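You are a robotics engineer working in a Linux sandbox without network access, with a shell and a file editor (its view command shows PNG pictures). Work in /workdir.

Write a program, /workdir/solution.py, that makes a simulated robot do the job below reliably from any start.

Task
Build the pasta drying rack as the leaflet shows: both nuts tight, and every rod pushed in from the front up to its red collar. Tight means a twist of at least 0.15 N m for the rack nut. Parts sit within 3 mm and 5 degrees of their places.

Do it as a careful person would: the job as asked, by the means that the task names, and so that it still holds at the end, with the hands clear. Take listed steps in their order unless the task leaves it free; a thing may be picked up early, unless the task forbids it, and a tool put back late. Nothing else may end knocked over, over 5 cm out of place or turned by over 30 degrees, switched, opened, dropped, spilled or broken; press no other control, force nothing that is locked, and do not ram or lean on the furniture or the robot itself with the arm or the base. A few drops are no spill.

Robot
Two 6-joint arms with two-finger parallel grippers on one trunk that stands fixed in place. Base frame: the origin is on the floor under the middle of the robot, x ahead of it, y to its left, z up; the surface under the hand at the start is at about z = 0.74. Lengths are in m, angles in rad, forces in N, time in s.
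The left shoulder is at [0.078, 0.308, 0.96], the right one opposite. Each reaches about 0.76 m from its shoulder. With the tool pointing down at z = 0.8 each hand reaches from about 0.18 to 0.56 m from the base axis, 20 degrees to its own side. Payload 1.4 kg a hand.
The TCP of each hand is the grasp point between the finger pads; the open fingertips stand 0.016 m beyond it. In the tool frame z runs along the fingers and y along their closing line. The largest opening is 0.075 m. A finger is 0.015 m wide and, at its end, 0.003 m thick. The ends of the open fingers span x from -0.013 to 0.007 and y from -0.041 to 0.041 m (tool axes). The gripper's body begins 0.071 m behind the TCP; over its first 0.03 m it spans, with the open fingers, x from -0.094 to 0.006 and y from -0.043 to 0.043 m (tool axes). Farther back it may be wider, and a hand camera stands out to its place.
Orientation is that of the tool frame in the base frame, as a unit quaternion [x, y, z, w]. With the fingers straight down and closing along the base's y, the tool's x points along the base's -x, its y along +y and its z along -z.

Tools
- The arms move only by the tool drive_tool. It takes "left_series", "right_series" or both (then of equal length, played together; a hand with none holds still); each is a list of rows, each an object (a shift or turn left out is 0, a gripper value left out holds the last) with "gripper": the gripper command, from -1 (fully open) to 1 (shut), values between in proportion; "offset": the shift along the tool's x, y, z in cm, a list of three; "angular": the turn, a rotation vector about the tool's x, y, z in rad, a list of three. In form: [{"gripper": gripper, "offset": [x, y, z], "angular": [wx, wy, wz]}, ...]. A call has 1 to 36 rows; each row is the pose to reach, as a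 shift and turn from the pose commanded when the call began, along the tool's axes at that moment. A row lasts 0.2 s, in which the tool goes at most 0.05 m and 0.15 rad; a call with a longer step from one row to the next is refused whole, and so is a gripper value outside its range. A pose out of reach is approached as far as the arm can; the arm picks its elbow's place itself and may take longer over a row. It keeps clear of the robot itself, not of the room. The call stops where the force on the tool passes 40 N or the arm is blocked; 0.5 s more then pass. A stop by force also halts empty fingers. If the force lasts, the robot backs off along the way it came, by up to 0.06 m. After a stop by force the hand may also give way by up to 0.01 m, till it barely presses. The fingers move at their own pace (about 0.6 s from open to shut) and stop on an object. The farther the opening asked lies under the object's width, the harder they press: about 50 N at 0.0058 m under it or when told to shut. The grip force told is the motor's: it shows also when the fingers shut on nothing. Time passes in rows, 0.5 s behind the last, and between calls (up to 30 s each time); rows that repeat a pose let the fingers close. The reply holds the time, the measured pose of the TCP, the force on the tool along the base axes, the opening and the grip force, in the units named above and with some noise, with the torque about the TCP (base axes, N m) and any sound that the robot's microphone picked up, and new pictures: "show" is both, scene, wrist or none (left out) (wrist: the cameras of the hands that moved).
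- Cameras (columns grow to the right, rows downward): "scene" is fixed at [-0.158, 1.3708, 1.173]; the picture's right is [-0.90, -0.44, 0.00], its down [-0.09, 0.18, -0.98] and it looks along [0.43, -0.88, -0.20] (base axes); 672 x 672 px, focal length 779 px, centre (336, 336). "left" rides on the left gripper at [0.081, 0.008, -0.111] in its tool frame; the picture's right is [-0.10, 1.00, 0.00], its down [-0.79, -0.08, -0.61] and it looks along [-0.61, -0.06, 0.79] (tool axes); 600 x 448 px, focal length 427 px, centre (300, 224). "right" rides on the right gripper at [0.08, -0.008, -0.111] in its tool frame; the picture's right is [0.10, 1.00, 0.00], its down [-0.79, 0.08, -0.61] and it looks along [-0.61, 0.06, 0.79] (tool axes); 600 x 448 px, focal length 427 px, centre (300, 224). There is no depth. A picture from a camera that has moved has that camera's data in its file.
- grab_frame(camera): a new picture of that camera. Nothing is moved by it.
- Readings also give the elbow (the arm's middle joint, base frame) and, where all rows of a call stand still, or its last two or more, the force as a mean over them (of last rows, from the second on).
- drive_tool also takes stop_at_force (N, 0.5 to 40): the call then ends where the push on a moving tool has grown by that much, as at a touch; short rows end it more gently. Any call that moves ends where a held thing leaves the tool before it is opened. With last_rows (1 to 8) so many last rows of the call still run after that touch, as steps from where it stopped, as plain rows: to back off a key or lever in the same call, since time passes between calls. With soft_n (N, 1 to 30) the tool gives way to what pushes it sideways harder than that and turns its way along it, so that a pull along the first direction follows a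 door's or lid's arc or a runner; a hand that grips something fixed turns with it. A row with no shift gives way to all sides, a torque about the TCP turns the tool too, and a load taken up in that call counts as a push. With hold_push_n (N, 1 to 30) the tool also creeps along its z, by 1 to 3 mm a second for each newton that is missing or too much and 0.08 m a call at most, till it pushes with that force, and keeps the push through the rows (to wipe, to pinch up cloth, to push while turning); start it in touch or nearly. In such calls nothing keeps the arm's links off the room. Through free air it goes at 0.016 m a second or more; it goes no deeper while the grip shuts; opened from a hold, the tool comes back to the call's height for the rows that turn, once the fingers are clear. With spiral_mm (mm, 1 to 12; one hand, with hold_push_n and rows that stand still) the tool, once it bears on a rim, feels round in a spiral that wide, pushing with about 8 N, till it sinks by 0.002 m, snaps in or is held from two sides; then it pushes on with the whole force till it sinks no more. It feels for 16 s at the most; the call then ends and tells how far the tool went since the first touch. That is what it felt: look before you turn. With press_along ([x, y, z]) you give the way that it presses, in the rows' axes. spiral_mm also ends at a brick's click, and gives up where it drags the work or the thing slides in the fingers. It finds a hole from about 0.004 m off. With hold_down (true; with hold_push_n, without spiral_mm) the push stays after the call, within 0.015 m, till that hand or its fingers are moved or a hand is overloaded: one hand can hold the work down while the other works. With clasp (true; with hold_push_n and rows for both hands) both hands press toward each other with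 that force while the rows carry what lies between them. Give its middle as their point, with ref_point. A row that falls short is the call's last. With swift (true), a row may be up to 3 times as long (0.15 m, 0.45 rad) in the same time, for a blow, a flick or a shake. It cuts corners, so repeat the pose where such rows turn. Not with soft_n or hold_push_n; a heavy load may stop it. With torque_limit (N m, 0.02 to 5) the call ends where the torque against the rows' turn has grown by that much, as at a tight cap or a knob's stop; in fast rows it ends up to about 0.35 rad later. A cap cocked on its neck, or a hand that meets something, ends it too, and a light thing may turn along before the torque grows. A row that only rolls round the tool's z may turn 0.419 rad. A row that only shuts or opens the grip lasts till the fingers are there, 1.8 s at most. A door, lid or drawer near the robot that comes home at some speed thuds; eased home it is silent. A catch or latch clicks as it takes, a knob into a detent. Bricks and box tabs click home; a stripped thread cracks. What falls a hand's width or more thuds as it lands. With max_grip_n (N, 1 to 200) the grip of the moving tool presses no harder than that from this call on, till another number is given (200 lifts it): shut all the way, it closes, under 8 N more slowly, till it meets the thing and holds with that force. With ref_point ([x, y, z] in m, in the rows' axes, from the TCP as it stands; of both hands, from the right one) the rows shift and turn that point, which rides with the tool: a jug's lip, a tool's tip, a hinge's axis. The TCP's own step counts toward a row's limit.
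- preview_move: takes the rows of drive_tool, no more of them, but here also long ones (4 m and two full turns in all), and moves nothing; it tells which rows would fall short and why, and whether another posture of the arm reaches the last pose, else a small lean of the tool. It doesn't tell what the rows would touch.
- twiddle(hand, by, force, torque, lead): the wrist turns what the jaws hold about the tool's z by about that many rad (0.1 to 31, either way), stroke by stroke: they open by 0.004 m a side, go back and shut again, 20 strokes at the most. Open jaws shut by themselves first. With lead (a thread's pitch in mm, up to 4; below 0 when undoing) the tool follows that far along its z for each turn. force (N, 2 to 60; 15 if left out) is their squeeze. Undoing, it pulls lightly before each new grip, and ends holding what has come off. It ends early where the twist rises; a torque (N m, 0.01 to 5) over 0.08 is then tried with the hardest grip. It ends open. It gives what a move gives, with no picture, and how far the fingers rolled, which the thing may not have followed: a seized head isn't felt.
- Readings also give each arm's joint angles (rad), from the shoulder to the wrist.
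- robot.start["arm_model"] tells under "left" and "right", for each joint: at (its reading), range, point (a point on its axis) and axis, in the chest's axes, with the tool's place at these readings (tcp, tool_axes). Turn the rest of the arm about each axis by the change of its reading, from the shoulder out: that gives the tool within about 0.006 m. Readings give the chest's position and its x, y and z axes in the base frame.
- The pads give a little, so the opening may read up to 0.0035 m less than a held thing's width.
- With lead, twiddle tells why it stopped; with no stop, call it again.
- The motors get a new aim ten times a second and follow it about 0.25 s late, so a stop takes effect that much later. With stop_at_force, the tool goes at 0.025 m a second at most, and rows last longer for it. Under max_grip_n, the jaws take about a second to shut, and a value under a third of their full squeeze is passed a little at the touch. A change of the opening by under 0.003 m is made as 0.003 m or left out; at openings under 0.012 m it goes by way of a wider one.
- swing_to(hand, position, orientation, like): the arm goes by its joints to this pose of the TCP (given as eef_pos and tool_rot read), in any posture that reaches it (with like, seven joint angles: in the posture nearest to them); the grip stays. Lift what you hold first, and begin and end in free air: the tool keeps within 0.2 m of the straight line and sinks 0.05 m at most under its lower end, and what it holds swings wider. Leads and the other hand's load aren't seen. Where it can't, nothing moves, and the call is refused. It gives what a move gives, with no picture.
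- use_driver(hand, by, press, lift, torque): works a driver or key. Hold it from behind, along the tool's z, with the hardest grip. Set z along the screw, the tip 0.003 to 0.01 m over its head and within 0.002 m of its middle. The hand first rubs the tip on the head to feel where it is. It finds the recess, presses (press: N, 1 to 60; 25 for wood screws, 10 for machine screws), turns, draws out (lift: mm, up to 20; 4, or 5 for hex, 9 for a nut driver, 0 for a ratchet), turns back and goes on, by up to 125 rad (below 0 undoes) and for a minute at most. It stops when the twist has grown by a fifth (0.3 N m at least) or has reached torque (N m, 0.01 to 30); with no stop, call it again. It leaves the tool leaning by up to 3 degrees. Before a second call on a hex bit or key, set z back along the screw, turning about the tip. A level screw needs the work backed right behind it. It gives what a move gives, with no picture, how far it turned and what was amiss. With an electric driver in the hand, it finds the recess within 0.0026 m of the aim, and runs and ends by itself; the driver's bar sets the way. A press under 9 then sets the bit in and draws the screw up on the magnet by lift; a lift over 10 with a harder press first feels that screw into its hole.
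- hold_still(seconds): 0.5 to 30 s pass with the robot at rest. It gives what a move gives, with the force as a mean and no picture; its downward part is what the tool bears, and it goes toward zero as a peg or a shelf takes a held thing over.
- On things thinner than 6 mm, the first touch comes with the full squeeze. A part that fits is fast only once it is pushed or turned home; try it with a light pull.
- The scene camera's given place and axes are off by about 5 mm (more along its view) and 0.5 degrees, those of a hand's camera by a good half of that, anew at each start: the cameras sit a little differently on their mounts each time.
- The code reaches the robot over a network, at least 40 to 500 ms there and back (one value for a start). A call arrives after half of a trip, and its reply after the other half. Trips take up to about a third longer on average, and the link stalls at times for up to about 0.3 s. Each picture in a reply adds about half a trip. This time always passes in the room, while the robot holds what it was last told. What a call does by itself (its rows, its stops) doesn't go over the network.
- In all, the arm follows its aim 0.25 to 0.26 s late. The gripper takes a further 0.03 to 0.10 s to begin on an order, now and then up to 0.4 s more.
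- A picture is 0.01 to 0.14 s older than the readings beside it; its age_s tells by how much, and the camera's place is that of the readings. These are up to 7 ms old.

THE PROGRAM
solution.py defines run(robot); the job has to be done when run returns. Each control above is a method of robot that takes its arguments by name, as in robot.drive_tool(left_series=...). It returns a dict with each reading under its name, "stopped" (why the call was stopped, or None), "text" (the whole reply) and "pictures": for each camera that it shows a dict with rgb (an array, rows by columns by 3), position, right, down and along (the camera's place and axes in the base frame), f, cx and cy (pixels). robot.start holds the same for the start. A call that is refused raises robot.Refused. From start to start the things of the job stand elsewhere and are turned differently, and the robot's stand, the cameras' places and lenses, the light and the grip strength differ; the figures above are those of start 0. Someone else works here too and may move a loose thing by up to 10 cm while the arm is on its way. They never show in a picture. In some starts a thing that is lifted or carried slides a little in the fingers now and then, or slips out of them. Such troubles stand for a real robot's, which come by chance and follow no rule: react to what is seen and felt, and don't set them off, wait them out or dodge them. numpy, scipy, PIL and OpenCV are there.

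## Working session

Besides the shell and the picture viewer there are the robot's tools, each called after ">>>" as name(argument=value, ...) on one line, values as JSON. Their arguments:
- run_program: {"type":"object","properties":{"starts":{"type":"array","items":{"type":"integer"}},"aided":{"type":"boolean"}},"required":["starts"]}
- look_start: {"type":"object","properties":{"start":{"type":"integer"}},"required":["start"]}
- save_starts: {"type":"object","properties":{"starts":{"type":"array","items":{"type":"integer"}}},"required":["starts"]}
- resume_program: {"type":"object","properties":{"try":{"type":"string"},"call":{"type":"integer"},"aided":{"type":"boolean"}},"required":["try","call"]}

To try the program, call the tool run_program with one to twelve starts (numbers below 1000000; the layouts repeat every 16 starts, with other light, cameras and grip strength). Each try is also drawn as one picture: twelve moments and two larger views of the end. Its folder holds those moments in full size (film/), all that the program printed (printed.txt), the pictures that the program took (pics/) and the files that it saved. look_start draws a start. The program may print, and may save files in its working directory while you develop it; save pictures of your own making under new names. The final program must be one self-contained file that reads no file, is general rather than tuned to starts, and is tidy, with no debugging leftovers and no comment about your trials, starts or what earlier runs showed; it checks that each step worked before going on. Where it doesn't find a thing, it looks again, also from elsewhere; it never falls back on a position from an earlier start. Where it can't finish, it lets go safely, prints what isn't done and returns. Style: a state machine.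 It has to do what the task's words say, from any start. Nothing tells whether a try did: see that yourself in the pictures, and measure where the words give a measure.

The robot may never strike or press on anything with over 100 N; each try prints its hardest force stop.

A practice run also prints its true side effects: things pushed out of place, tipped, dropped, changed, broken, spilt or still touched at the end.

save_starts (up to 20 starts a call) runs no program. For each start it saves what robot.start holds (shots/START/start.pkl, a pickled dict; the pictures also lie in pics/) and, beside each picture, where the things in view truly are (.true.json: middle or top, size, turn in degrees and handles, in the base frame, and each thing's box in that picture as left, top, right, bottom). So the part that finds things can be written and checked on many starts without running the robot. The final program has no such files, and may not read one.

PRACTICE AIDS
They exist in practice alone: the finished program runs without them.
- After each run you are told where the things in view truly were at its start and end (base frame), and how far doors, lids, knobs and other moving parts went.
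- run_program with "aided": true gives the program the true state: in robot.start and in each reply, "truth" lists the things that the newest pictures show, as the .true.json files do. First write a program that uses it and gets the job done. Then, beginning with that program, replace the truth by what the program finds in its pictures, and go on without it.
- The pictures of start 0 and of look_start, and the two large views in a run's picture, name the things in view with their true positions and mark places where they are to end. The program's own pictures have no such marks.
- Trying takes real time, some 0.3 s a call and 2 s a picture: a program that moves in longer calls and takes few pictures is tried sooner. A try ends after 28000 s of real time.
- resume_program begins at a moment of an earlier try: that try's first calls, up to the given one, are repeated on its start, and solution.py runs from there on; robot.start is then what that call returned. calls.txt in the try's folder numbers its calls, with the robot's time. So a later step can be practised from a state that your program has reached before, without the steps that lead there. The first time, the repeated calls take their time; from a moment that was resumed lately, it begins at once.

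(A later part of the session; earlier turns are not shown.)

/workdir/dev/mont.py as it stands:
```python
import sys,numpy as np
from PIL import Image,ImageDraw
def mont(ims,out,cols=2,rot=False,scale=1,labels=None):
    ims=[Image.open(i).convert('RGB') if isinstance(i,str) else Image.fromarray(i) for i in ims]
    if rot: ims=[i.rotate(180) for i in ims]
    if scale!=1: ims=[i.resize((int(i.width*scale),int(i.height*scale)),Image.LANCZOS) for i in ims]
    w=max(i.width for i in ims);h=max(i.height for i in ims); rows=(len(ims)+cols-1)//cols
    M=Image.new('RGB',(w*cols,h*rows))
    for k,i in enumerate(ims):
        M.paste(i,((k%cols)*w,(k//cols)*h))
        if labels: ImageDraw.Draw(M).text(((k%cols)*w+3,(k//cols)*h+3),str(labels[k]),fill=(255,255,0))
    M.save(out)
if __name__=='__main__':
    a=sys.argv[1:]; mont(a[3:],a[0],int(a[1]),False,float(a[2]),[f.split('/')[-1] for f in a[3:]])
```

```bash
cd /workdir/runs; cut -c1-190 005_start0/dbg.txt; grep -v -e "  pic" -e ^rod -e 'truth rod' 005_start15/dbg.txt | cut -c1-190; cd 005_start0/fit; python3 /workdir/dev/mont.py /tmp/a.png 3 0.75 001.jpg 002.jpg 006.jpg 010.jpg 011.jpg 017.jpg
```

```text
base 0.9894986152648926 [ 0.38 -0.02] 90.0
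  pic 1 c7 scene jump [-2.9  5.4  3.5] [-0.08 -0.6  -0.07] 0.0s base:142/160
  pic 2 c7 left jump [-1.9 -6.5  7.3] [ 0.74 -4.17  1.11] 0.1s base:142/188
  pic 3 c7 right jump [ 0.3 -1.6  3.8] [2.14 0.79 0.53] 0.1s base:144/182
  pic 4 c9 left jump [ 0.7 -2.3 -3.2] [-0.55  0.01 -0.13] 0.1s base:128/139
  pic 5 c11 left jump [-0.   0.5  0. ] [ 0.    0.16 -0.06] 0.1s base:61/62
  pic 6 c13 left jump [ 0.5 -0.4  0.2] [ 0.13 -0.08  0.14] 0.0s base:29/49
  pic 7 c16 right jump [ 1.7  2.7 -2.8] [-1.22 -0.22  0.21] 0.1s base:113/151
  pic 8 c18 right jump [ 0.2 -0.6 -1.1] [-0.27  0.28  0.19] 0.1s base:60/64
  pic 9 c20 right jump [1.1 1.4 0.8] [-0.05 -0.   -0.12] 0.0s base:63/92
  pic 10 c22 scene jump [-0.8  1.8  0.6] [ 0.02 -0.06 -0.  ] 0.0s base:143/160
beam 1.4268909692764282 [0.265 0.02 ] 84.0
posts [[ 0.5775 -0.005 ]
 [ 0.71   -0.255 ]
 [ 0.5075  0.165 ]]
nut [0.26 0.32]
nut [0.2425 0.35  ]
rod 1.5862975120544434 [ 0.427 -0.31 ] 344.0
rod 1.5963971614837646 [0.468 0.313] 346.0
rod 1.658395767211914 [0.4795 0.345 ] 346.0
rod 1.6134262084960938 [0.462 0.28 ] 346.0
rod 1.5819810628890991 [0.4895 0.378 ] 346.0
rod 1.4560480117797852 [ 0.417 -0.343] 344.0
rod 1.0622587203979492 [ 0.3995 -0.4105] 344.0
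rod 1.198805570602417 [ 0.4095 -0.378 ] 344.0
rod 1.062746524810791 [ 0.392  -0.4455] 344.0
rod 0.1313532292842865 [ 0.3105 -0.637 ] 350.0
rod 0.11909015476703644 [ 0.3145 -0.6645] 164.0
rod 0.11421030014753342 [ 0.3145 -0.662 ] 162.0
rod 0.12583033740520477 [ 0.3145 -0.6555] 158.0
rod 0.12505078315734863 [ 0.3145 -0.655 ] 158.0
rod 0.1281088888645172 [ 0.3145 -0.6505] 198.0
rod 0.131852924823761 [ 0.3145 -0.648 ] 194.0
rod 0.1340716928243637 [ 0.3145 -0.6455] 190.0
rod 0.14221492409706116 [ 0.3145 -0.643 ] 192.0
rod 0.1410105973482132 [ 0.3145 -0.6425] 192.0
rod 0.13883507251739502 [ 0.3145 -0.642 ] 192.0
rod 0.13051939010620117 [ 0.3125 -0.6395] 190.0
rod 0.12276798486709595 [ 0.3145 -0.665 ] 164.0
rod 0.15864168107509613 [ 0.3145 -0.6305] 342.0
rod 0.16994157433509827 [ 0.3145 -0.628 ] 340.0
rod 0.1961652636528015 [ 0.3145 -0.6255] 340.0
rod 0.21628883481025696 [ 0.3145 -0.623 ] 342.0
rod 0.21946322917938232 [ 0.3145 -0.6225] 342.0
rod 0.2191895842552185 [ 0.3145 -0.622 ] 342.0
rod 0.21352146565914154 [ 0.3145 -0.6195] 340.0
rod 0.18934954702854156 [ 0.3145 -0.617 ] 340.0
rod 0.17794634401798248 [ 0.3145 -0.6145] 338.0
rod 0.16963358223438263 [ 0.3145 -0.612 ] 338.0
rod 0.14018401503562927 [ 0.3145 -0.6095] 338.0
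rod 0.09347452968358994 [ 0.3145 -0.6905] 172.0
rod 0.18530425429344177 [ 0.312 -0.617] 344.0
rod 0.1820010095834732 [ 0.308  -0.6145] 346.0
rod 0.15947949886322021 [ 0.308 -0.612] 346.0
rod 0.13697731494903564 [ 0.312  -0.6095] 342.0
rod 0.13132236897945404 [ 0.31  -0.607] 178.0
rod 0.1458013504743576 [ 0.308  -0.6005] 326.0
rod 0.15660713613033295 [ 0.308 -0.598] 328.0
rod 0.15495039522647858 [ 0.31   -0.5975] 326.0
rod 0.1000327542424202 [ 0.3105 -0.702 ] 34.0
rod 0.09748268872499466 [ 0.3105 -0.6995] 34.0
rod 0.09208840131759644 [ 0.3105 -0.697 ] 34.0
rod 0.14722830057144165 [ 0.3145 -0.603 ] 334.0
rod 0.0957789421081543 [ 0.3145 -0.688 ] 172.0
rod 0.1048838198184967 [ 0.3145 -0.6855] 24.0
rod 0.11911693960428238 [ 0.3145 -0.683 ] 24.0
rod 0.1245516687631607 [ 0.3145 -0.6805] 176.0
rod 0.12650564312934875 [ 0.3145 -0.68  ] 176.0
rod 0.12527306377887726 [ 0.3145 -0.6795] 176.0
rod 0.11773993819952011 [ 0.3125 -0.675 ] 20.0
rod 0.11643315106630325 [ 0.3125 -0.6745] 20.0
rod 0.1075465977191925 [ 0.3125 -0.672 ] 176.0
rod 0.12329446524381638 [ 0.3145 -0.6655] 164.0
rod 0.22130151093006134 [ 0.315  -0.6205] 340.0
rod 0.14084689319133759 [ 0.317 -0.652] 196.0
rod 0.1400071680545807 [ 0.317  -0.6455] 190.0
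rod 0.141132190823555 [ 0.315 -0.643] 192.0
rod 0.1398627907037735 [ 0.315  -0.6445] 190.0
rod 0.13662487268447876 [ 0.313 -0.642] 192.0
rod 0.13370582461357117 [ 0.313  -0.6395] 190.0
rod 0.13215801119804382 [ 0.313 -0.633] 346.0
rod 0.1561400294303894 [ 0.315  -0.6305] 342.0
rod 0.17315398156642914 [ 0.315 -0.628] 340.0
rod 0.20700332522392273 [ 0.317  -0.6255] 340.0
rod 0.218827486038208 [ 0.317 -0.623] 340.0
rod 0.14088484644889832 [ 0.317  -0.6505] 196.0
rod 0.22028395533561707 [ 0.315 -0.62 ] 340.0
rod 0.21757136285305023 [ 0.315  -0.6195] 340.0
rod 0.19362139701843262 [ 0.315 -0.617] 338.0
rod 0.19213418662548065 [ 0.317  -0.6125] 336.0
rod 0.19326111674308777 [ 0.317 -0.612] 336.0
rod 0.17040637135505676 [ 0.317  -0.6095] 336.0
rod 0.16583892703056335 [ 0.317 -0.603] 334.0
rod 0.1669212430715561 [ 0.317  -0.6025] 334.0
rod 0.16608190536499023 [ 0.317 -0.602] 334.0
rod 0.1566668450832367 [ 0.317  -0.5995] 334.0
rod 0.1308773159980774 [ 0.315 -0.68 ] 176.0
rod 0.15688495337963104 [ 0.3145 -0.6005] 336.0
rod 0.15792499482631683 [ 0.3145 -0.6   ] 336.0
rod 0.15346217155456543 [ 0.3105 -0.5975] 326.0
rod 0.0963541716337204 [ 0.313 -0.702] 100.0
rod 0.09231510013341904 [ 0.317  -0.6975] 172.0
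rod 0.09586529433727264 [ 0.317 -0.693] 28.0
rod 0.10852986574172974 [ 0.317  -0.6905] 26.0
rod 0.12457884848117828 [ 0.317 -0.688] 26.0
rod 0.12952667474746704 [ 0.317  -0.6855] 26.0
rod 0.12889795005321503 [ 0.317 -0.687] 26.0
rod 0.12941502034664154 [ 0.315  -0.6805] 176.0
rod 0.19107255339622498 [ 0.312  -0.6195] 344.0
rod 0.1297411471605301 [ 0.315  -0.6795] 176.0
rod 0.12254966795444489 [ 0.315 -0.677] 176.0
rod 0.11486473679542542 [ 0.313  -0.6745] 20.0
rod 0.10583198070526123 [ 0.313 -0.67 ] 176.0
rod 0.11799900233745575 [ 0.315  -0.6655] 164.0
rod 0.11864752322435379 [ 0.315 -0.665] 164.0
rod 0.11654140055179596 [ 0.315  -0.6645] 164.0
rod 0.11469543725252151 [ 0.315 -0.662] 162.0
rod 0.12307000160217285 [ 0.315  -0.6555] 158.0
rod 0.13348126411437988 [ 0.317 -0.653] 196.0
rod 0.12530484795570374 [ 0.3055 -0.652 ] 192.0
rod 0.10000000149011612 [ 0.3055 -0.6755] 148.0
rod 0.10000000149011612 [ 0.3055 -0.675 ] 148.0
rod 0.10000000149011612 [ 0.3055 -0.6745] 148.0
rod 0.10629422962665558 [ 0.3095 -0.668 ] 152.0
rod 0.10877273231744766 [ 0.3095 -0.6655] 152.0
rod 0.10962079465389252 [ 0.3095 -0.663 ] 152.0
rod 0.10935964435338974 [ 0.3095 -0.6645] 152.0
rod 0.11418399214744568 [ 0.3075 -0.658 ] 192.0
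rod 0.13495367765426636 [ 0.3055 -0.6555] 194.0
rod 0.13677915930747986 [ 0.3055 -0.655 ] 194.0
rod 0.13501691818237305 [ 0.3055 -0.6545] 194.0
rod 0.09215587377548218 [ 0.3095 -0.68  ] 156.0
rod 0.1151975765824318 [ 0.3075 -0.6475] 356.0
rod 0.11529210954904556 [ 0.3075 -0.647 ] 356.0
rod 0.11750412732362747 [ 0.3095 -0.6405] 352.0
rod 0.1217854768037796 [ 0.3095 -0.638 ] 202.0
rod 0.12309461832046509 [ 0.3075 -0.6355] 204.0
rod 0.12883532047271729 [ 0.3095 -0.633 ] 350.0
rod 0.12912589311599731 [ 0.3095 -0.6325] 350.0
rod 0.12931810319423676 [ 0.3075 -0.628 ] 350.0
rod 0.14708536863327026 [ 0.3095 -0.6255] 342.0
rod 0.15764908492565155 [ 0.3095 -0.623 ] 346.0
rod 0.14585047960281372 [ 0.307  -0.5995] 326.0
rod 0.13556112349033356 [ 0.307 -0.623] 344.0
rod 0.1369791179895401 [ 0.307  -0.6205] 348.0
rod 0.1680862009525299 [ 0.307 -0.618] 348.0
rod 0.17391641438007355 [ 0.307  -0.6175] 348.0
rod 0.17693617939949036 [ 0.307 -0.617] 348.0
rod 0.16568295657634735 [ 0.307  -0.6145] 348.0
rod 0.1453881859779358 [ 0.307 -0.612] 348.0
rod 0.12712876498699188 [ 0.307  -0.6095] 348.0
rod 0.12560763955116272 [ 0.303 -0.605] 194.0
rod 0.139135479927063 [ 0.307  -0.6005] 330.0
rod 0.14422866702079773 [ 0.307 -0.6  ] 326.0
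rod 0.18521243333816528 [ 0.3095 -0.6205] 346.0
rod 0.14273755252361298 [ 0.307 -0.597] 330.0
rod 0.14695638418197632 [ 0.305  -0.5905] 2.0
rod 0.10270766168832779 [ 0.3075 -0.698 ] 30.0
rod 0.10320519655942917 [ 0.3075 -0.6975] 30.0
rod 0.1043936163187027 [ 0.3055 -0.693 ] 28.0
rod 0.10360588878393173 [ 0.3055 -0.6945] 28.0
rod 0.10256445407867432 [ 0.3055 -0.692 ] 28.0
rod 0.09256136417388916 [ 0.3055 -0.6895] 28.0
rod 0.08958332240581512 [ 0.3095 -0.687 ] 100.0
rod 0.0904393345117569 [ 0.3095 -0.6805] 156.0
rod 0.12239047884941101 [ 0.312 -0.643] 192.0
rod 0.11322534829378128 [ 0.312  -0.6745] 20.0
rod 0.10625283420085907 [ 0.312 -0.672] 176.0
rod 0.10970710963010788 [ 0.308  -0.6655] 152.0
rod 0.1107071191072464 [ 0.308 -0.663] 152.0
rod 0.11162757128477097 [ 0.308  -0.6645] 152.0
rod 0.10972560197114944 [ 0.308 -0.658] 192.0
rod 0.11037563532590866 [ 0.308  -0.6575] 192.0
rod 0.11210111528635025 [ 0.312 -0.653] 184.0
rod 0.11202698945999146 [ 0.312  -0.6525] 184.0
rod 0.11473086476325989 [ 0.312 -0.648] 194.0
rod 0.12052793055772781 [ 0.312  -0.6475] 194.0
rod 0.11383165419101715 [ 0.312 -0.675] 20.0
rod 0.1226344034075737 [ 0.312  -0.6425] 192.0
rod 0.12894363701343536 [ 0.312 -0.638] 348.0
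rod 0.13333694636821747 [ 0.312  -0.6355] 348.0
rod 0.13303706049919128 [ 0.312 -0.635] 348.0
rod 0.13750143349170685 [ 0.308  -0.6305] 350.0
rod 0.1498270183801651 [ 0.312 -0.628] 342.0
rod 0.178934708237648 [ 0.312  -0.6255] 342.0
rod 0.19413237273693085 [ 0.312 -0.623] 342.0
rod 0.19671595096588135 [ 0.312  -0.6225] 344.0
rod 0.19854781031608582 [ 0.312 -0.622] 344.0
rod 0.16028648614883423 [ 0.3095 -0.5905] 186.0
rod 0.18661153316497803 [ 0.3095 -0.62  ] 346.0
rod 0.18582946062088013 [ 0.3095 -0.6195] 346.0
rod 0.18075525760650635 [ 0.3095 -0.617 ] 346.0
rod 0.17392964661121368 [ 0.3095 -0.6145] 344.0
rod 0.1553162932395935 [ 0.3075 -0.612 ] 346.0
rod 0.13216504454612732 [ 0.3095 -0.6095] 344.0
rod 0.13161112368106842 [ 0.3095 -0.607 ] 178.0
rod 0.14226274192333221 [ 0.3095 -0.6005] 326.0
rod 0.1593315154314041 [ 0.3095 -0.598 ] 328.0
rod 0.16081081330776215 [ 0.3095 -0.5975] 328.0
rod 0.1610938310623169 [ 0.3095 -0.597 ] 328.0
rod 0.10083417594432831 [ 0.3195 -0.698 ] 174.0
rod 0.10220294445753098 [ 0.308 -0.698] 30.0
rod 0.10145910829305649 [ 0.308  -0.6975] 30.0
rod 0.10057887434959412 [ 0.308 -0.697] 30.0
rod 0.09248140454292297 [ 0.308  -0.6945] 32.0
rod 0.08410769701004028 [ 0.308 -0.692] 32.0
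rod 0.0859375 [ 0.31   -0.6875] 100.0
rod 0.08958332240581512 [ 0.31  -0.687] 100.0
rod 0.09962501376867294 [ 0.312  -0.6805] 22.0
rod 0.1014658659696579 [ 0.312 -0.678] 22.0
rod 0.1130898967385292 [ 0.312  -0.6755] 20.0
rod 0.12557637691497803 [ 0.323 -0.697] 32.0
rod 0.1895960420370102 [ 0.3205 -0.622 ] 336.0
rod 0.18532302975654602 [ 0.3205 -0.6195] 336.0
rod 0.1945991963148117 [ 0.3245 -0.613 ] 332.0
rod 0.20354877412319183 [ 0.3245 -0.6105] 332.0
rod 0.20446161925792694 [ 0.3245 -0.61  ] 332.0
rod 0.2009585201740265 [ 0.3245 -0.6095] 332.0
rod 0.1880638748407364 [ 0.3205 -0.603 ] 332.0
rod 0.18832503259181976 [ 0.3205 -0.6025] 332.0
rod 0.18584223091602325 [ 0.3205 -0.602 ] 332.0
rod 0.127639040350914 [ 0.323 -0.698] 32.0
rod 0.1271636039018631 [ 0.323  -0.6975] 32.0
rod 0.18880309164524078 [ 0.3205 -0.6205] 336.0
rod 0.1168878898024559 [ 0.323  -0.6945] 32.0
rod 0.09834769368171692 [ 0.323 -0.692] 32.0
rod 0.08802762627601624 [ 0.327  -0.6855] 176.0
rod 0.09033345431089401 [ 0.327 -0.683] 174.0
rod 0.09123263508081436 [ 0.325  -0.6805] 268.0
rod 0.0927862823009491 [ 0.327 -0.678] 24.0
rod 0.10095629096031189 [ 0.327  -0.6755] 22.0
rod 0.10756606608629227 [ 0.327 -0.673] 22.0
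rod 0.1102931797504425 [ 0.327  -0.6705] 168.0
rod 0.1118822768330574 [ 0.327 -0.668] 168.0
rod 0.13121795654296875 [ 0.3205 -0.652 ] 196.0
rod 0.0886366069316864 [ 0.3225 -0.6795] 266.0
rod 0.0989583358168602 [ 0.3225 -0.673 ] 276.0
rod 0.10000000149011612 [ 0.3225 -0.6725] 276.0
rod 0.10000000894069672 [ 0.3245 -0.672 ] 278.0
rod 0.09833550453186035 [ 0.3245 -0.6695] 190.0
rod 0.10261958837509155 [ 0.3205 -0.663 ] 152.0
rod 0.10624319314956665 [ 0.3205 -0.6605] 152.0
rod 0.106961689889431 [ 0.3205 -0.66  ] 152.0
rod 0.13165098428726196 [ 0.3205 -0.6555] 196.0
rod 0.1350592076778412 [ 0.3205 -0.653 ] 196.0
rod 0.13436874747276306 [ 0.3205 -0.6545] 196.0
rod 0.1111077144742012 [ 0.327  -0.6695] 168.0
rod 0.11759059876203537 [ 0.3205 -0.6495] 194.0
rod 0.11821277439594269 [ 0.3245 -0.643 ] 184.0
rod 0.11960393190383911 [ 0.3245 -0.6405] 184.0
rod 0.12746119499206543 [ 0.3245 -0.638 ] 182.0
rod 0.1290360689163208 [ 0.3245 -0.6375] 182.0
rod 0.12932918965816498 [ 0.3245 -0.635 ] 180.0
rod 0.13115151226520538 [ 0.3205 -0.6305] 338.0
rod 0.1660108119249344 [ 0.3205 -0.628 ] 338.0
rod 0.1772647351026535 [ 0.3225 -0.6255] 336.0
rod 0.18541957437992096 [ 0.3245 -0.623 ] 336.0
rod 0.11593066900968552 [ 0.3295 -0.6775] 24.0
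rod 0.20680111646652222 [ 0.325  -0.6095] 332.0
rod 0.2052794098854065 [ 0.327 -0.607] 330.0
rod 0.12315553426742554 [ 0.3255 -0.702 ] 34.0
rod 0.1163630560040474 [ 0.3255 -0.6995] 34.0
rod 0.10618896782398224 [ 0.3255 -0.697 ] 36.0
rod 0.0949498638510704 [ 0.3255 -0.6945] 36.0
rod 0.09486347436904907 [ 0.3275 -0.688 ] 176.0
rod 0.09544526040554047 [ 0.3275 -0.6875] 176.0
rod 0.09858987480401993 [ 0.3275 -0.683 ] 174.0
rod 0.10937061905860901 [ 0.3295 -0.6805] 26.0
rod 0.11507207900285721 [ 0.3295 -0.678 ] 24.0
rod 0.2117500603199005 [ 0.325 -0.61 ] 332.0
rod 0.11625723540782928 [ 0.3295 -0.677 ] 24.0
rod 0.11055406928062439 [ 0.3275 -0.6725] 22.0
rod 0.10845746099948883 [ 0.3275 -0.672 ] 22.0
rod 0.12199676781892776 [ 0.3295 -0.6655] 192.0
rod 0.12879344820976257 [ 0.3295 -0.663 ] 192.0
rod 0.1361323893070221 [ 0.3295 -0.6605] 194.0
rod 0.13739967346191406 [ 0.3295 -0.66  ] 194.0
rod 0.13825136423110962 [ 0.3295 -0.6595] 194.0
rod 0.13228927552700043 [ 0.3275 -0.655 ] 190.0
rod 0.1441638171672821 [ 0.3295 -0.6505] 182.0
rod 0.15628735721111298 [ 0.327  -0.6395] 182.0
rod 0.1094391718506813 [ 0.327 -0.667] 168.0
rod 0.11947932094335556 [ 0.327  -0.6605] 194.0
rod 0.12535278499126434 [ 0.327 -0.658] 192.0
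rod 0.12964662909507751 [ 0.327  -0.6555] 190.0
rod 0.12993164360523224 [ 0.327 -0.655] 190.0
rod 0.13463029265403748 [ 0.327  -0.6505] 188.0
rod 0.13487303256988525 [ 0.327 -0.65 ] 188.0
rod 0.13667668402194977 [ 0.327  -0.6455] 184.0
rod 0.14113864302635193 [ 0.327 -0.643] 184.0
rod 0.15168465673923492 [ 0.327  -0.6405] 182.0
rod 0.15520480275154114 [ 0.327 -0.638] 180.0
rod 0.0889756977558136 [ 0.3225 -0.68  ] 266.0
rod 0.1562148928642273 [ 0.327 -0.637] 180.0
rod 0.15348342061042786 [ 0.327  -0.6325] 178.0
rod 0.15319786965847015 [ 0.327 -0.632] 178.0
rod 0.1758279800415039 [ 0.323  -0.6255] 336.0
rod 0.18812550604343414 [ 0.327 -0.623] 334.0
rod 0.18839684128761292 [ 0.327  -0.6225] 334.0
rod 0.18858908116817474 [ 0.327 -0.622] 334.0
rod 0.20200252532958984 [ 0.327  -0.6155] 332.0
rod 0.21213635802268982 [ 0.327 -0.613] 332.0
rod 0.2122289538383484 [ 0.327  -0.6125] 332.0
rod 0.19349627196788788 [ 0.3175 -0.6125] 336.0
rod 0.13465183973312378 [ 0.3155 -0.642 ] 190.0
rod 0.14729543030261993 [ 0.3195 -0.6355] 164.0
rod 0.148162841796875 [ 0.3195 -0.635 ] 164.0
rod 0.15358693897724152 [ 0.3155 -0.6305] 342.0
rod 0.17510509490966797 [ 0.3155 -0.628 ] 340.0
rod 0.205362930893898 [ 0.3155 -0.6255] 340.0
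rod 0.2169416844844818 [ 0.3175 -0.623 ] 340.0
rod 0.22058172523975372 [ 0.3155 -0.6205] 340.0
rod 0.22076208889484406 [ 0.3175 -0.622 ] 338.0
rod 0.2174636721611023 [ 0.3155 -0.6195] 340.0
rod 0.19814002513885498 [ 0.3155 -0.617 ] 338.0
rod 0.1435769647359848 [ 0.3155 -0.6445] 190.0
rod 0.1944616138935089 [ 0.3175 -0.612 ] 336.0
< truncated lines 318-2928 >
...59834098816 [ 0.26  -0.688] 88.0
rod 0.1361275166273117 [ 0.2575 -0.6045] 358.0
rod 0.14791667461395264 [ 0.2595 -0.598 ] 6.0
rod 0.1653374433517456 [ 0.2575 -0.5955] 8.0
rod 0.18312174081802368 [ 0.2575 -0.593 ] 8.0
rod 0.1846788227558136 [ 0.2575 -0.5925] 8.0
rod 0.1835395097732544 [ 0.2575 -0.592 ] 8.0
rod 0.16051432490348816 [ 0.2575 -0.5895] 10.0
rod 0.10000000894069672 [ 0.26  -0.702] 88.0
rod 0.09858941286802292 [ 0.258  -0.6995] 56.0
rod 0.09565973281860352 [ 0.26  -0.697] 58.0
rod 0.09229262173175812 [ 0.262  -0.6905] 190.0
rod 0.11027909815311432 [ 0.2595 -0.655 ] 18.0
rod 0.09166668355464935 [ 0.262  -0.6855] 76.0
rod 0.09166666865348816 [ 0.258 -0.685] 74.0
rod 0.09166665375232697 [ 0.258  -0.6845] 74.0
rod 0.09247025102376938 [ 0.258 -0.678] 358.0
rod 0.09327877312898636 [ 0.258  -0.6755] 356.0
rod 0.10000000149011612 [ 0.258 -0.673] 310.0
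rod 0.10809879004955292 [ 0.262  -0.6705] 354.0
rod 0.1116645336151123 [ 0.262 -0.67 ] 354.0
rod 0.11342476308345795 [ 0.262  -0.6695] 354.0
rod 0.10433325171470642 [ 0.26  -0.667] 354.0
rod 0.11560166627168655 [ 0.262 -0.66 ] 14.0
rod 0.1357843279838562 [ 0.2575 -0.605 ] 358.0
rod 0.1088981181383133 [ 0.2595 -0.6555] 18.0
rod 0.116214819252491 [ 0.2595 -0.6505] 8.0
rod 0.12027690559625626 [ 0.2595 -0.65  ] 8.0
rod 0.12083366513252258 [ 0.2595 -0.6495] 8.0
rod 0.11666668951511383 [ 0.2595 -0.643 ] 26.0
rod 0.11666668951511383 [ 0.2595 -0.6425] 26.0
rod 0.12708331644535065 [ 0.2575 -0.638 ] 30.0
rod 0.13333334028720856 [ 0.2555 -0.6355] 30.0
rod 0.13333334028720856 [ 0.2555 -0.635 ] 30.0
rod 0.13333334028720856 [ 0.2595 -0.6345] 20.0
rod 0.13333334028720856 [ 0.2555 -0.632 ] 30.0
rod 0.13114963471889496 [ 0.2555 -0.6295] 30.0
rod 0.12568360567092896 [ 0.2575 -0.623 ] 32.0
rod 0.13306750357151031 [ 0.2575 -0.6205] 32.0
rod 0.1314833015203476 [ 0.2555 -0.618 ] 34.0
rod 0.1328667402267456 [ 0.2555 -0.6175] 34.0
rod 0.1331787109375 [ 0.2555 -0.617 ] 34.0
rod 0.12556788325309753 [ 0.2595 -0.6125] 350.0
rod 0.12777677178382874 [ 0.2595 -0.612 ] 350.0
rod 0.1346169263124466 [ 0.2575 -0.6055] 358.0
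rod 0.1986214518547058 [0.8155 0.7295] 72.0
rod 0.19141674041748047 [0.7975 0.6675] 252.0
rod 0.15472936630249023 [ 0.207  -0.2855] 104.0
rod 0.17160823941230774 [ 0.143 -0.285] 176.0
  pic 11 c24 left jump [3.2 0.2 0.2] [0.17 0.39 0.15] 0.5s base:66/88 beam:115/121 rest:78/80 post:52/52,53/53
  pic 12 c26 left jump [ 1.8 -1.1 -1.8] [-0.32 -0.19 -0.12] 0.3s base:88/136 beam:43/45 rest:53/56 post:71/82,84/84 rod:87/97,80/98,79/99,82/99,72/99
  pic 13 c28 left jump [ 2.5  1.3 -0.1] [-0.   -0.19 -0.1 ] 0.3s nut:10/10,0/5 rod:77/79,95/97,62/64,94/96
  pic 14 c30 left jump [ 0.6  0.4 -0.3] [-0.08  0.11  0.01] 0.4s base:55/65 beam:24/24 rest:57/57 post:58/59 nut:13/15,0/4 rod:48/57,16/16,63/81,13/14
  pic 15 c33 right jump [ 2.3 -0.9  0.3] [ 0.03  0.41 -0.  ] 0.2s base:72/85 beam:88/111 rest:45/53 post:56/59
  pic 16 c35 right jump [ 1.7 -0.5 -1.3] [ 0.22 -0.16  0.27] 0.2s base:85/126 beam:85/85 rest:72/81 post:78/79,43/48 nut:9/12 rod:44/75,43/76,64/85,48/78
  pic 17 c37 right jump [ 0.  -1.2 -0.3] [-0.29 -0.22 -0.09] 0.3s base:1/14 rod:93/98,95/98,69/75,85/88,16/16
  pic 18 c39 right jump [-0.5 -1.8 -0.6] [0.28 0.01 0.09] 0.1s base:69/76 beam:8/9 rest:19/25 post:14/15 rod:64/69,56/61,42/54,30/37,95/98
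  pic 19 c41 scene jump [ 2.9 -5.3  2. ] [ 0.03  0.21 -0.01] 0.4s base:140/160 beam:59/132 rest:69/74 post:58/59,64/95 nut:6/15,1/22 rod:57/98,59/97,73/97,62/96,72/97,24/59,45/58,21/58,39/58
rod 1.5868661403656006 [0.4605 0.2805] 346.0
rod 1.5951606035232544 [ 0.4295 -0.31  ] 344.0
rod 1.5692496299743652 [0.468 0.313] 346.0
rod 1.5709580183029175 [0.4755 0.345 ] 346.0
rod 1.515949010848999 [ 0.4195 -0.343 ] 344.0
rod 1.5816175937652588 [0.4855 0.378 ] 346.0
rod 1.3228302001953125 [ 0.4005 -0.408 ] 344.0
rod 1.4071359634399414 [ 0.412 -0.378] 344.0
rod 1.4146686792373657 [ 0.3945 -0.4425] 344.0
rod 0.16815246641635895 [ 0.198  -0.6755] 266.0
rod 0.16392160952091217 [ 0.198  -0.6745] 270.0
rod 0.1663476973772049 [ 0.198 -0.677] 268.0
rod 0.1581355333328247 [ 0.198  -0.6695] 270.0
rod 0.15535937249660492 [ 0.198 -0.667] 268.0
rod 0.1623241901397705 [ 0.198  -0.6605] 266.0
rod 0.1630394011735916 [ 0.198 -0.672] 272.0
rod 0.16052885353565216 [ 0.2005 -0.6845] 276.0
rod 0.1591123789548874 [ 0.2005 -0.682 ] 274.0
rod 0.1603713184595108 [ 0.2005 -0.6795] 272.0
rod 0.14547863602638245 [ 0.2005 -0.677 ] 272.0
rod 0.1430942416191101 [ 0.2005 -0.6725] 274.0
rod 0.14231497049331665 [ 0.2005 -0.672 ] 270.0
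rod 0.14519889652729034 [ 0.2005 -0.6655] 272.0
rod 0.1590236872434616 [ 0.198 -0.662] 264.0
rod 0.15292972326278687 [ 0.198  -0.6595] 266.0
rod 0.17980968952178955 [ 0.2005 -0.702 ] 274.0
rod 0.1758536994457245 [ 0.2005 -0.6995] 274.0
rod 0.17334997653961182 [ 0.2005 -0.697 ] 274.0
rod 0.17005768418312073 [ 0.2005 -0.6945] 272.0
rod 0.16818536818027496 [ 0.2005 -0.688 ] 274.0
rod 0.16728590428829193 [ 0.2005 -0.6875] 274.0
rod 0.16652564704418182 [ 0.2005 -0.687 ] 274.0
rod 0.1350109875202179 [ 0.203  -0.6875] 276.0
rod 0.13470248878002167 [ 0.203 -0.687] 278.0
rod 0.14041204750537872 [ 0.203  -0.6805] 274.0
rod 0.1425079107284546 [ 0.203 -0.68 ] 274.0
rod 0.14550794661045074 [ 0.203  -0.6795] 274.0
rod 0.127161905169487 [ 0.203 -0.677] 276.0
rod 0.11118131875991821 [ 0.203  -0.6705] 272.0
rod 0.11295491456985474 [ 0.203 -0.67 ] 270.0
rod 0.11376987397670746 [ 0.203  -0.6695] 270.0
rod 0.11252623796463013 [ 0.203 -0.665] 276.0
rod 0.12154772877693176 [ 0.207  -0.6605] 316.0
rod 0.1321454644203186 [ 0.207 -0.658] 308.0
rod 0.15770897269248962 [ 0.207  -0.6555] 306.0
rod 0.14097698032855988 [ 0.2055 -0.702 ] 278.0
rod 0.136775940656662 [ 0.2055 -0.6995] 278.0
rod 0.14097419381141663 [ 0.2055 -0.693 ] 276.0
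rod 0.14102688431739807 [ 0.2055 -0.6945] 276.0
rod 0.1310255229473114 [ 0.2055 -0.692 ] 276.0
rod 0.11746887862682343 [ 0.2055 -0.6895] 280.0
rod 0.11675722897052765 [ 0.2055 -0.687 ] 280.0
rod 0.12067198753356934 [ 0.2095 -0.6805] 284.0
rod 0.12063327431678772 [ 0.2055 -0.68  ] 278.0
rod 0.1221453994512558 [ 0.2055 -0.6795] 278.0
rod 0.14724667370319366 [ 0.2005 -0.665 ] 272.0
rod 0.15024448931217194 [ 0.2005 -0.6645] 272.0
rod 0.13707992434501648 [ 0.2005 -0.662 ] 260.0
rod 0.1356518268585205 [ 0.2005 -0.6595] 262.0
rod 0.17198386788368225 [ 0.203 -0.702] 276.0
rod 0.16709104180335999 [ 0.203  -0.6995] 276.0
rod 0.165317565202713 [ 0.203 -0.697] 276.0
rod 0.16671070456504822 [ 0.203  -0.6945] 274.0
rod 0.1464909315109253 [ 0.203 -0.692] 274.0
rod 0.13378247618675232 [ 0.212  -0.6945] 284.0
rod 0.12077715247869492 [ 0.212 -0.692] 282.0
rod 0.11437024176120758 [ 0.208  -0.6875] 282.0
rod 0.11403736472129822 [ 0.208 -0.687] 282.0
rod 0.11930902302265167 [ 0.21   -0.6805] 286.0
rod 0.12132678925991058 [ 0.21 -0.68] 286.0
rod 0.12020038068294525 [ 0.21   -0.6795] 286.0
rod 0.11102728545665741 [ 0.212 -0.675] 284.0
rod 0.10826946794986725 [ 0.212  -0.6745] 284.0
rod 0.12672370672225952 [ 0.212 -0.668] 296.0
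rod 0.12690074741840363 [ 0.212  -0.6675] 296.0
rod 0.1408366709947586 [ 0.212 -0.663] 306.0
rod 0.1287655532360077 [ 0.2105 -0.702 ] 282.0
rod 0.13646435737609863 [ 0.2145 -0.6955] 286.0
rod 0.13826724886894226 [ 0.2145 -0.695 ] 286.0
rod 0.13955113291740417 [ 0.2145 -0.6945] 286.0
rod 0.11938218027353287 [ 0.2105 -0.692 ] 280.0
rod 0.11848436295986176 [ 0.2145 -0.6895] 282.0
rod 0.11452190577983856 [ 0.2145 -0.685 ] 110.0
rod 0.1203303337097168 [ 0.2105 -0.6805] 286.0
rod 0.12182506918907166 [ 0.2105 -0.68  ] 286.0
rod 0.12066702544689178 [ 0.2105 -0.6795] 286.0
rod 0.11018963158130646 [ 0.2125 -0.675 ] 286.0
rod 0.12189410626888275 [ 0.2145 -0.6705] 296.0
rod 0.14107729494571686 [ 0.2145 -0.668 ] 298.0
rod 0.12804783880710602 [ 0.213 -0.702] 184.0
rod 0.1348574161529541 [ 0.213  -0.6955] 284.0
rod 0.13632643222808838 [ 0.213 -0.695] 284.0
rod 0.13581639528274536 [ 0.215  -0.6945] 286.0
rod 0.12692590057849884 [ 0.217 -0.69 ] 286.0
rod 0.12605510652065277 [ 0.217  -0.6895] 286.0
rod 0.12092235684394836 [ 0.217 -0.683] 286.0
rod 0.12344186007976532 [ 0.217  -0.6805] 290.0
rod 0.1218029111623764 [ 0.217 -0.68 ] 290.0
rod 0.11979298293590546 [ 0.217  -0.6795] 290.0
rod 0.12218575179576874 [ 0.217 -0.673] 318.0
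rod 0.15493187308311462 [ 0.217  -0.6705] 306.0
rod 0.12522286176681519 [ 0.2195 -0.702 ] 286.0
rod 0.13200122117996216 [ 0.2155 -0.6955] 286.0
rod 0.13328319787979126 [ 0.2195 -0.695 ] 288.0
rod 0.13529902696609497 [ 0.2155 -0.6945] 288.0
rod 0.12852011620998383 [ 0.2175 -0.69  ] 286.0
rod 0.12922441959381104 [ 0.2195 -0.6895] 288.0
rod 0.12747757136821747 [ 0.2195 -0.683 ] 290.0
rod 0.1272202730178833 [ 0.2195 -0.6825] 290.0
rod 0.1397193819284439 [ 0.2195 -0.678 ] 296.0
rod 0.15006636083126068 [ 0.2195 -0.6755] 298.0
rod 0.16214773058891296 [ 0.2195 -0.673 ] 306.0
rod 0.1306065320968628 [ 0.222 -0.698] 288.0
rod 0.13734129071235657 [ 0.222  -0.6955] 290.0
rod 0.1402476280927658 [ 0.222 -0.695] 290.0
rod 0.14210113883018494 [ 0.222  -0.6945] 290.0
rod 0.1369032859802246 [ 0.222 -0.692] 292.0
rod 0.1297779381275177 [ 0.222  -0.6895] 290.0
rod 0.13278387486934662 [ 0.222 -0.683] 116.0
rod 0.11102090775966644 [ 0.2055 -0.677 ] 278.0
rod 0.10128015279769897 [ 0.2055 -0.6705] 274.0
rod 0.10289151966571808 [ 0.2055 -0.668 ] 246.0
rod 0.10639803111553192 [ 0.2095 -0.6655] 294.0
rod 0.12396550178527832 [ 0.2095 -0.663 ] 316.0
rod 0.15001392364501953 [ 0.2095 -0.6605] 308.0
rod 0.1297297477722168 [ 0.208 -0.702] 280.0
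rod 0.13252988457679749 [ 0.212  -0.6955] 284.0
rod 0.13473212718963623 [ 0.212 -0.695] 284.0
rod 0.14583559334278107 [ 0.2245 -0.683 ] 302.0
rod 0.14613376557826996 [ 0.2245 -0.6895] 294.0
rod 0.14861947298049927 [ 0.2245 -0.692 ] 294.0
rod 0.15077030658721924 [ 0.2245 -0.6905] 294.0
rod 0.1453758180141449 [ 0.2245 -0.693 ] 294.0
rod 0.14188942313194275 [ 0.2245 -0.6955] 292.0
rod 0.1361405849456787 [ 0.2245 -0.698 ] 290.0
rod 0.15981529653072357 [ 0.222 -0.678] 302.0
rod 0.13949008285999298 [ 0.222  -0.6805] 300.0
rod 0.17413116991519928 [ 0.2245 -0.6805] 306.0
rod 0.14476309716701508 [ 0.227  -0.6955] 294.0
rod 0.1412777304649353 [ 0.227 -0.698] 292.0
rod 0.15872135758399963 [ 0.227  -0.6905] 296.0
rod 0.16362997889518738 [ 0.227 -0.688] 296.0
rod 0.16274604201316833 [ 0.227  -0.6875] 296.0
rod 0.15198788046836853 [ 0.227 -0.693] 294.0
rod 0.17746877670288086 [ 0.232 -0.693] 120.0
rod 0.16168180108070374 [ 0.232  -0.6955] 296.0
rod 0.16953162848949432 [ 0.232 -0.702] 294.0
rod 0.18475249409675598 [ 0.2295 -0.688 ] 302.0
rod 0.1710987687110901 [ 0.2295 -0.6905] 300.0
rod 0.1575794517993927 [ 0.2295 -0.693 ] 296.0
rod 0.15250125527381897 [ 0.2295 -0.6955] 294.0
rod 0.15085157752037048 [ 0.2295 -0.702 ] 292.0
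rod 0.18272118270397186 [ 0.227 -0.683] 306.0
rod 0.20496463775634766 [ 0.237 -0.7  ] 300.0
rod 0.17920249700546265 [ 0.2345 -0.6955] 298.0
rod 0.19270923733711243 [ 0.2345 -0.693 ] 306.0
rod 0.19244053959846497 [ 0.232  -0.6905] 302.0
rod 0.1883038580417633 [ 0.2345 -0.702 ] 298.0
rod 0.13402202725410461 [0.7975 0.6695] 70.0
  pic 20 c42 scene jump [0.2 0.1 1.1] [0.01 0.07 0.01] 0.4s base:143/160 beam:59/132 rest:69/74 post:58/59,64/95 nut:9/15,1/22 rod:55/98,64/97,74/97,59/96,74/97,23/59,46/58,21/58,40/58
   truth base [0.381, -0.014, 0.754] 89.0 0 est-true [10.3 -1.9  0. ] yaw 89.29
   truth beam [0.259, 0.018, 0.752] -95.0 0 est-true [ 8.7 -2.3 -0.1] yaw 84.52
   est rest [0.5455 0.077  0.753 ]
   truth post [0.567, -0.005, 0.87] -69.0 0 est-true [11.1 -2.4  0.9] yaw -67.94
   truth post [0.501, 0.163, 0.87] -69.0 0 est-true [11.2 -2.3  0.8] yaw -68.7
   truth nut [0.253, 0.316, 0.75] -93.0 0 est-true [ 7.9 -0.5 -0. ] yaw 0.0
   truth nut [0.253, 0.316, 0.75] -93.0 0 est-true [-10.6  33.3   0. ] yaw -0.0
   truth rod [0.433, -0.31, 0.759] -105.0 90 est-true [10.6 -4.3  0.2] yaw -15.57
   truth rod [0.475, 0.308, 0.759] -105.0 90 est-true [10.8 -1.1 -0. ] yaw -14.92
   truth rod [0.483, 0.339, 0.759] -105.0 90 est-true [11.6  0.1 -0.1] yaw -14.95
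   truth rod [0.466, 0.276, 0.759] -105.0 90 est-true [11.3 -1.2 -0.2] yaw -14.89
   truth rod [0.492, 0.373, 0.759] -105.0 90 est-true [11.8 -0.2 -0.2] yaw -14.97
   truth rod [0.425, -0.342, 0.759] -105.0 90 est-true [ 9.9 -4.5  0.1] yaw -15.6
   truth rod [0.407, -0.406, 0.759] -105.0 90 est-true [10.6 -4.9  0. ] yaw -15.6
   truth rod [0.416, -0.374, 0.759] -105.0 90 est-true [10.2 -4.6  0. ] yaw -15.61
   truth rod [0.398, -0.439, 0.759] -105.0 90 est-true [10.5 -5.3 -0.2] yaw -15.48
left [ -5.4  -3.4   0.5   4.6 -10.5   1.3   0.1 -21.4 -42.8  11.4  14.7   0.5   0.1   6.6  14.5   2.8  -0.    0.1   0.    0.    0.2   0.4   0.8   1.9  -0.9   1.   -2.5  -3.3]
right [ 17.3  -2.9  -1.9  -6.6 -19.9 -14.8  26.2 -18.3  41.8 -42.2 -22.7   0.7   0.1   7.7  12.5   3.3  -0.    0.   -0.    0.   -0.   -0.4   2.2  -2.3  -4.9 -13.8   2.9   0. ]
settle [ 0.9 -0.9  0.8] [ 0.2  -0.14 -0.25] 4 0.4 [-0.08  0.2   0.01]
settle [ 0.8 -0.4  1.4] [-0.07 -0.21  0.17] 7 0.1 [ 0.04 -0.09  0.07]
settle [-0.4  0.1 -1.2] [-0.08  0.09 -0.31] 6 0.3 [0.09 0.05 0.04]
settle [-1.2 -0.2 -1.3] [0.06 0.63 0.1 ] 1 0.1 [ 0.1   0.01 -0.09]
settle [0.4 0.3 2.6] [-0.07 -0.49 -0.03] 8 0.6 [-0.11 -0.14 -0.19]
settle [-1.2 -0.9  2.7] [-0.   -0.15 -0.25] 4 0.3 [-0.11  0.1  -0.06]
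settle [-1.2  0.8  0.5] [0.04 0.4  0.04] 8 0.9 [-0.03  0.01 -0.12]
settle [-0.3 -1.1  1.5] [-0.02 -0.28 -0.08] 8 1.5 [-0.11  0.19 -0.05]
real s 167 calls 96
base 1.253885269165039 [ 0.51  -0.015] 88.0
beam 1.69973623752594 [ 0.36  -0.005] 86.0
posts [[ 0.63   -0.0675]
 [ 0.6275  0.1125]
 [ 0.705  -0.2875]
 [ 0.8175 -0.4175]]
nut [ 0.36   -0.2925]
nut [0.38 0.26]
   truth base [0.508, -0.013, 0.754] -89.0 0 est-true [13.8 -0.4  0.1] yaw 91.45
   truth beam [0.356, -0.005, 0.752] -95.0 0 est-true [12.  -0.7 -0. ] yaw 85.2
   est rest [0.6315 0.0207 0.753 ]
   truth post [0.619, -0.07, 0.87] -89.0 0 est-true [13.2  0.6  1. ] yaw -89.2
   truth post [0.616, 0.11, 0.87] -89.0 0 est-true [12.8  0.5  0.7] yaw -88.64
   truth nut [0.353, -0.294, 0.75] -152.0 0 est-true [12.3  3.4 -0. ] yaw 0.0
   truth nut [0.373, 0.258, 0.75] -109.0 0 est-true [ 8.8  0.7 -0. ] yaw -0.0
left [  7.5  -6.5  -2.5   4.9 -19.8  -0.5  12.4 -22.1  16.   22.  -30.7   0.6  -0.    7.9  13.7   2.4   0.    0.   -0.1  -0.1  -0.7   0.3  -1.1  -2.7  -9.9   1.7   1.3   2.9]
right [  9.6   0.4  -4.  -10.7 -15.3   3.8   9.5 -24.9   9.5  -0.1 -52.8   1.   -0.1   6.5  11.5   3.3   0.    0.   -0.1  -0.1  -0.1  -0.1  -2.3  -2.8  -4.4  -1.5   0.5  -0.6]
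settle [-0.1 -1.   0.9] [ 0.15 -0.12 -0.1 ] 5 0.4 [-0.   -0.08 -0.18]
settle [-0.3  0.1  1.5] [ 0.22 -0.28  0.32] 2 0.3 [ 0.07 -0.04  0.05]
settle [-0.  -0.2  0.8] [ 0.17 -0.13 -0.28] 6 0.4 [-0.02  0.04  0.13]
settle [-0.6  0.2  0.3] [ 0.22 -0.18  0.03] 8 1.1 [ 0.09 -0.28 -0.1 ]
settle [0.3 0.5 1.5] [-0.13 -0.32 -0.21] 8 1.8 [-0.2  -0.35 -0.08]
settle [-0.7 -1.   1.7] [-0.08 -0.25 -0.17] 8 0.5 [0.04 0.04 0.04]
settle [-0.4 -0.9 -0.6] [ 0.12  0.27 -0.13] 8 0.4 [-0.07  0.08  0.04]
settle [-0.3  0.3  1.8] [-0.05 -0.36 -0.04] 8 1.3 [0.18 0.11 0.09]
real s 190 calls 103
```

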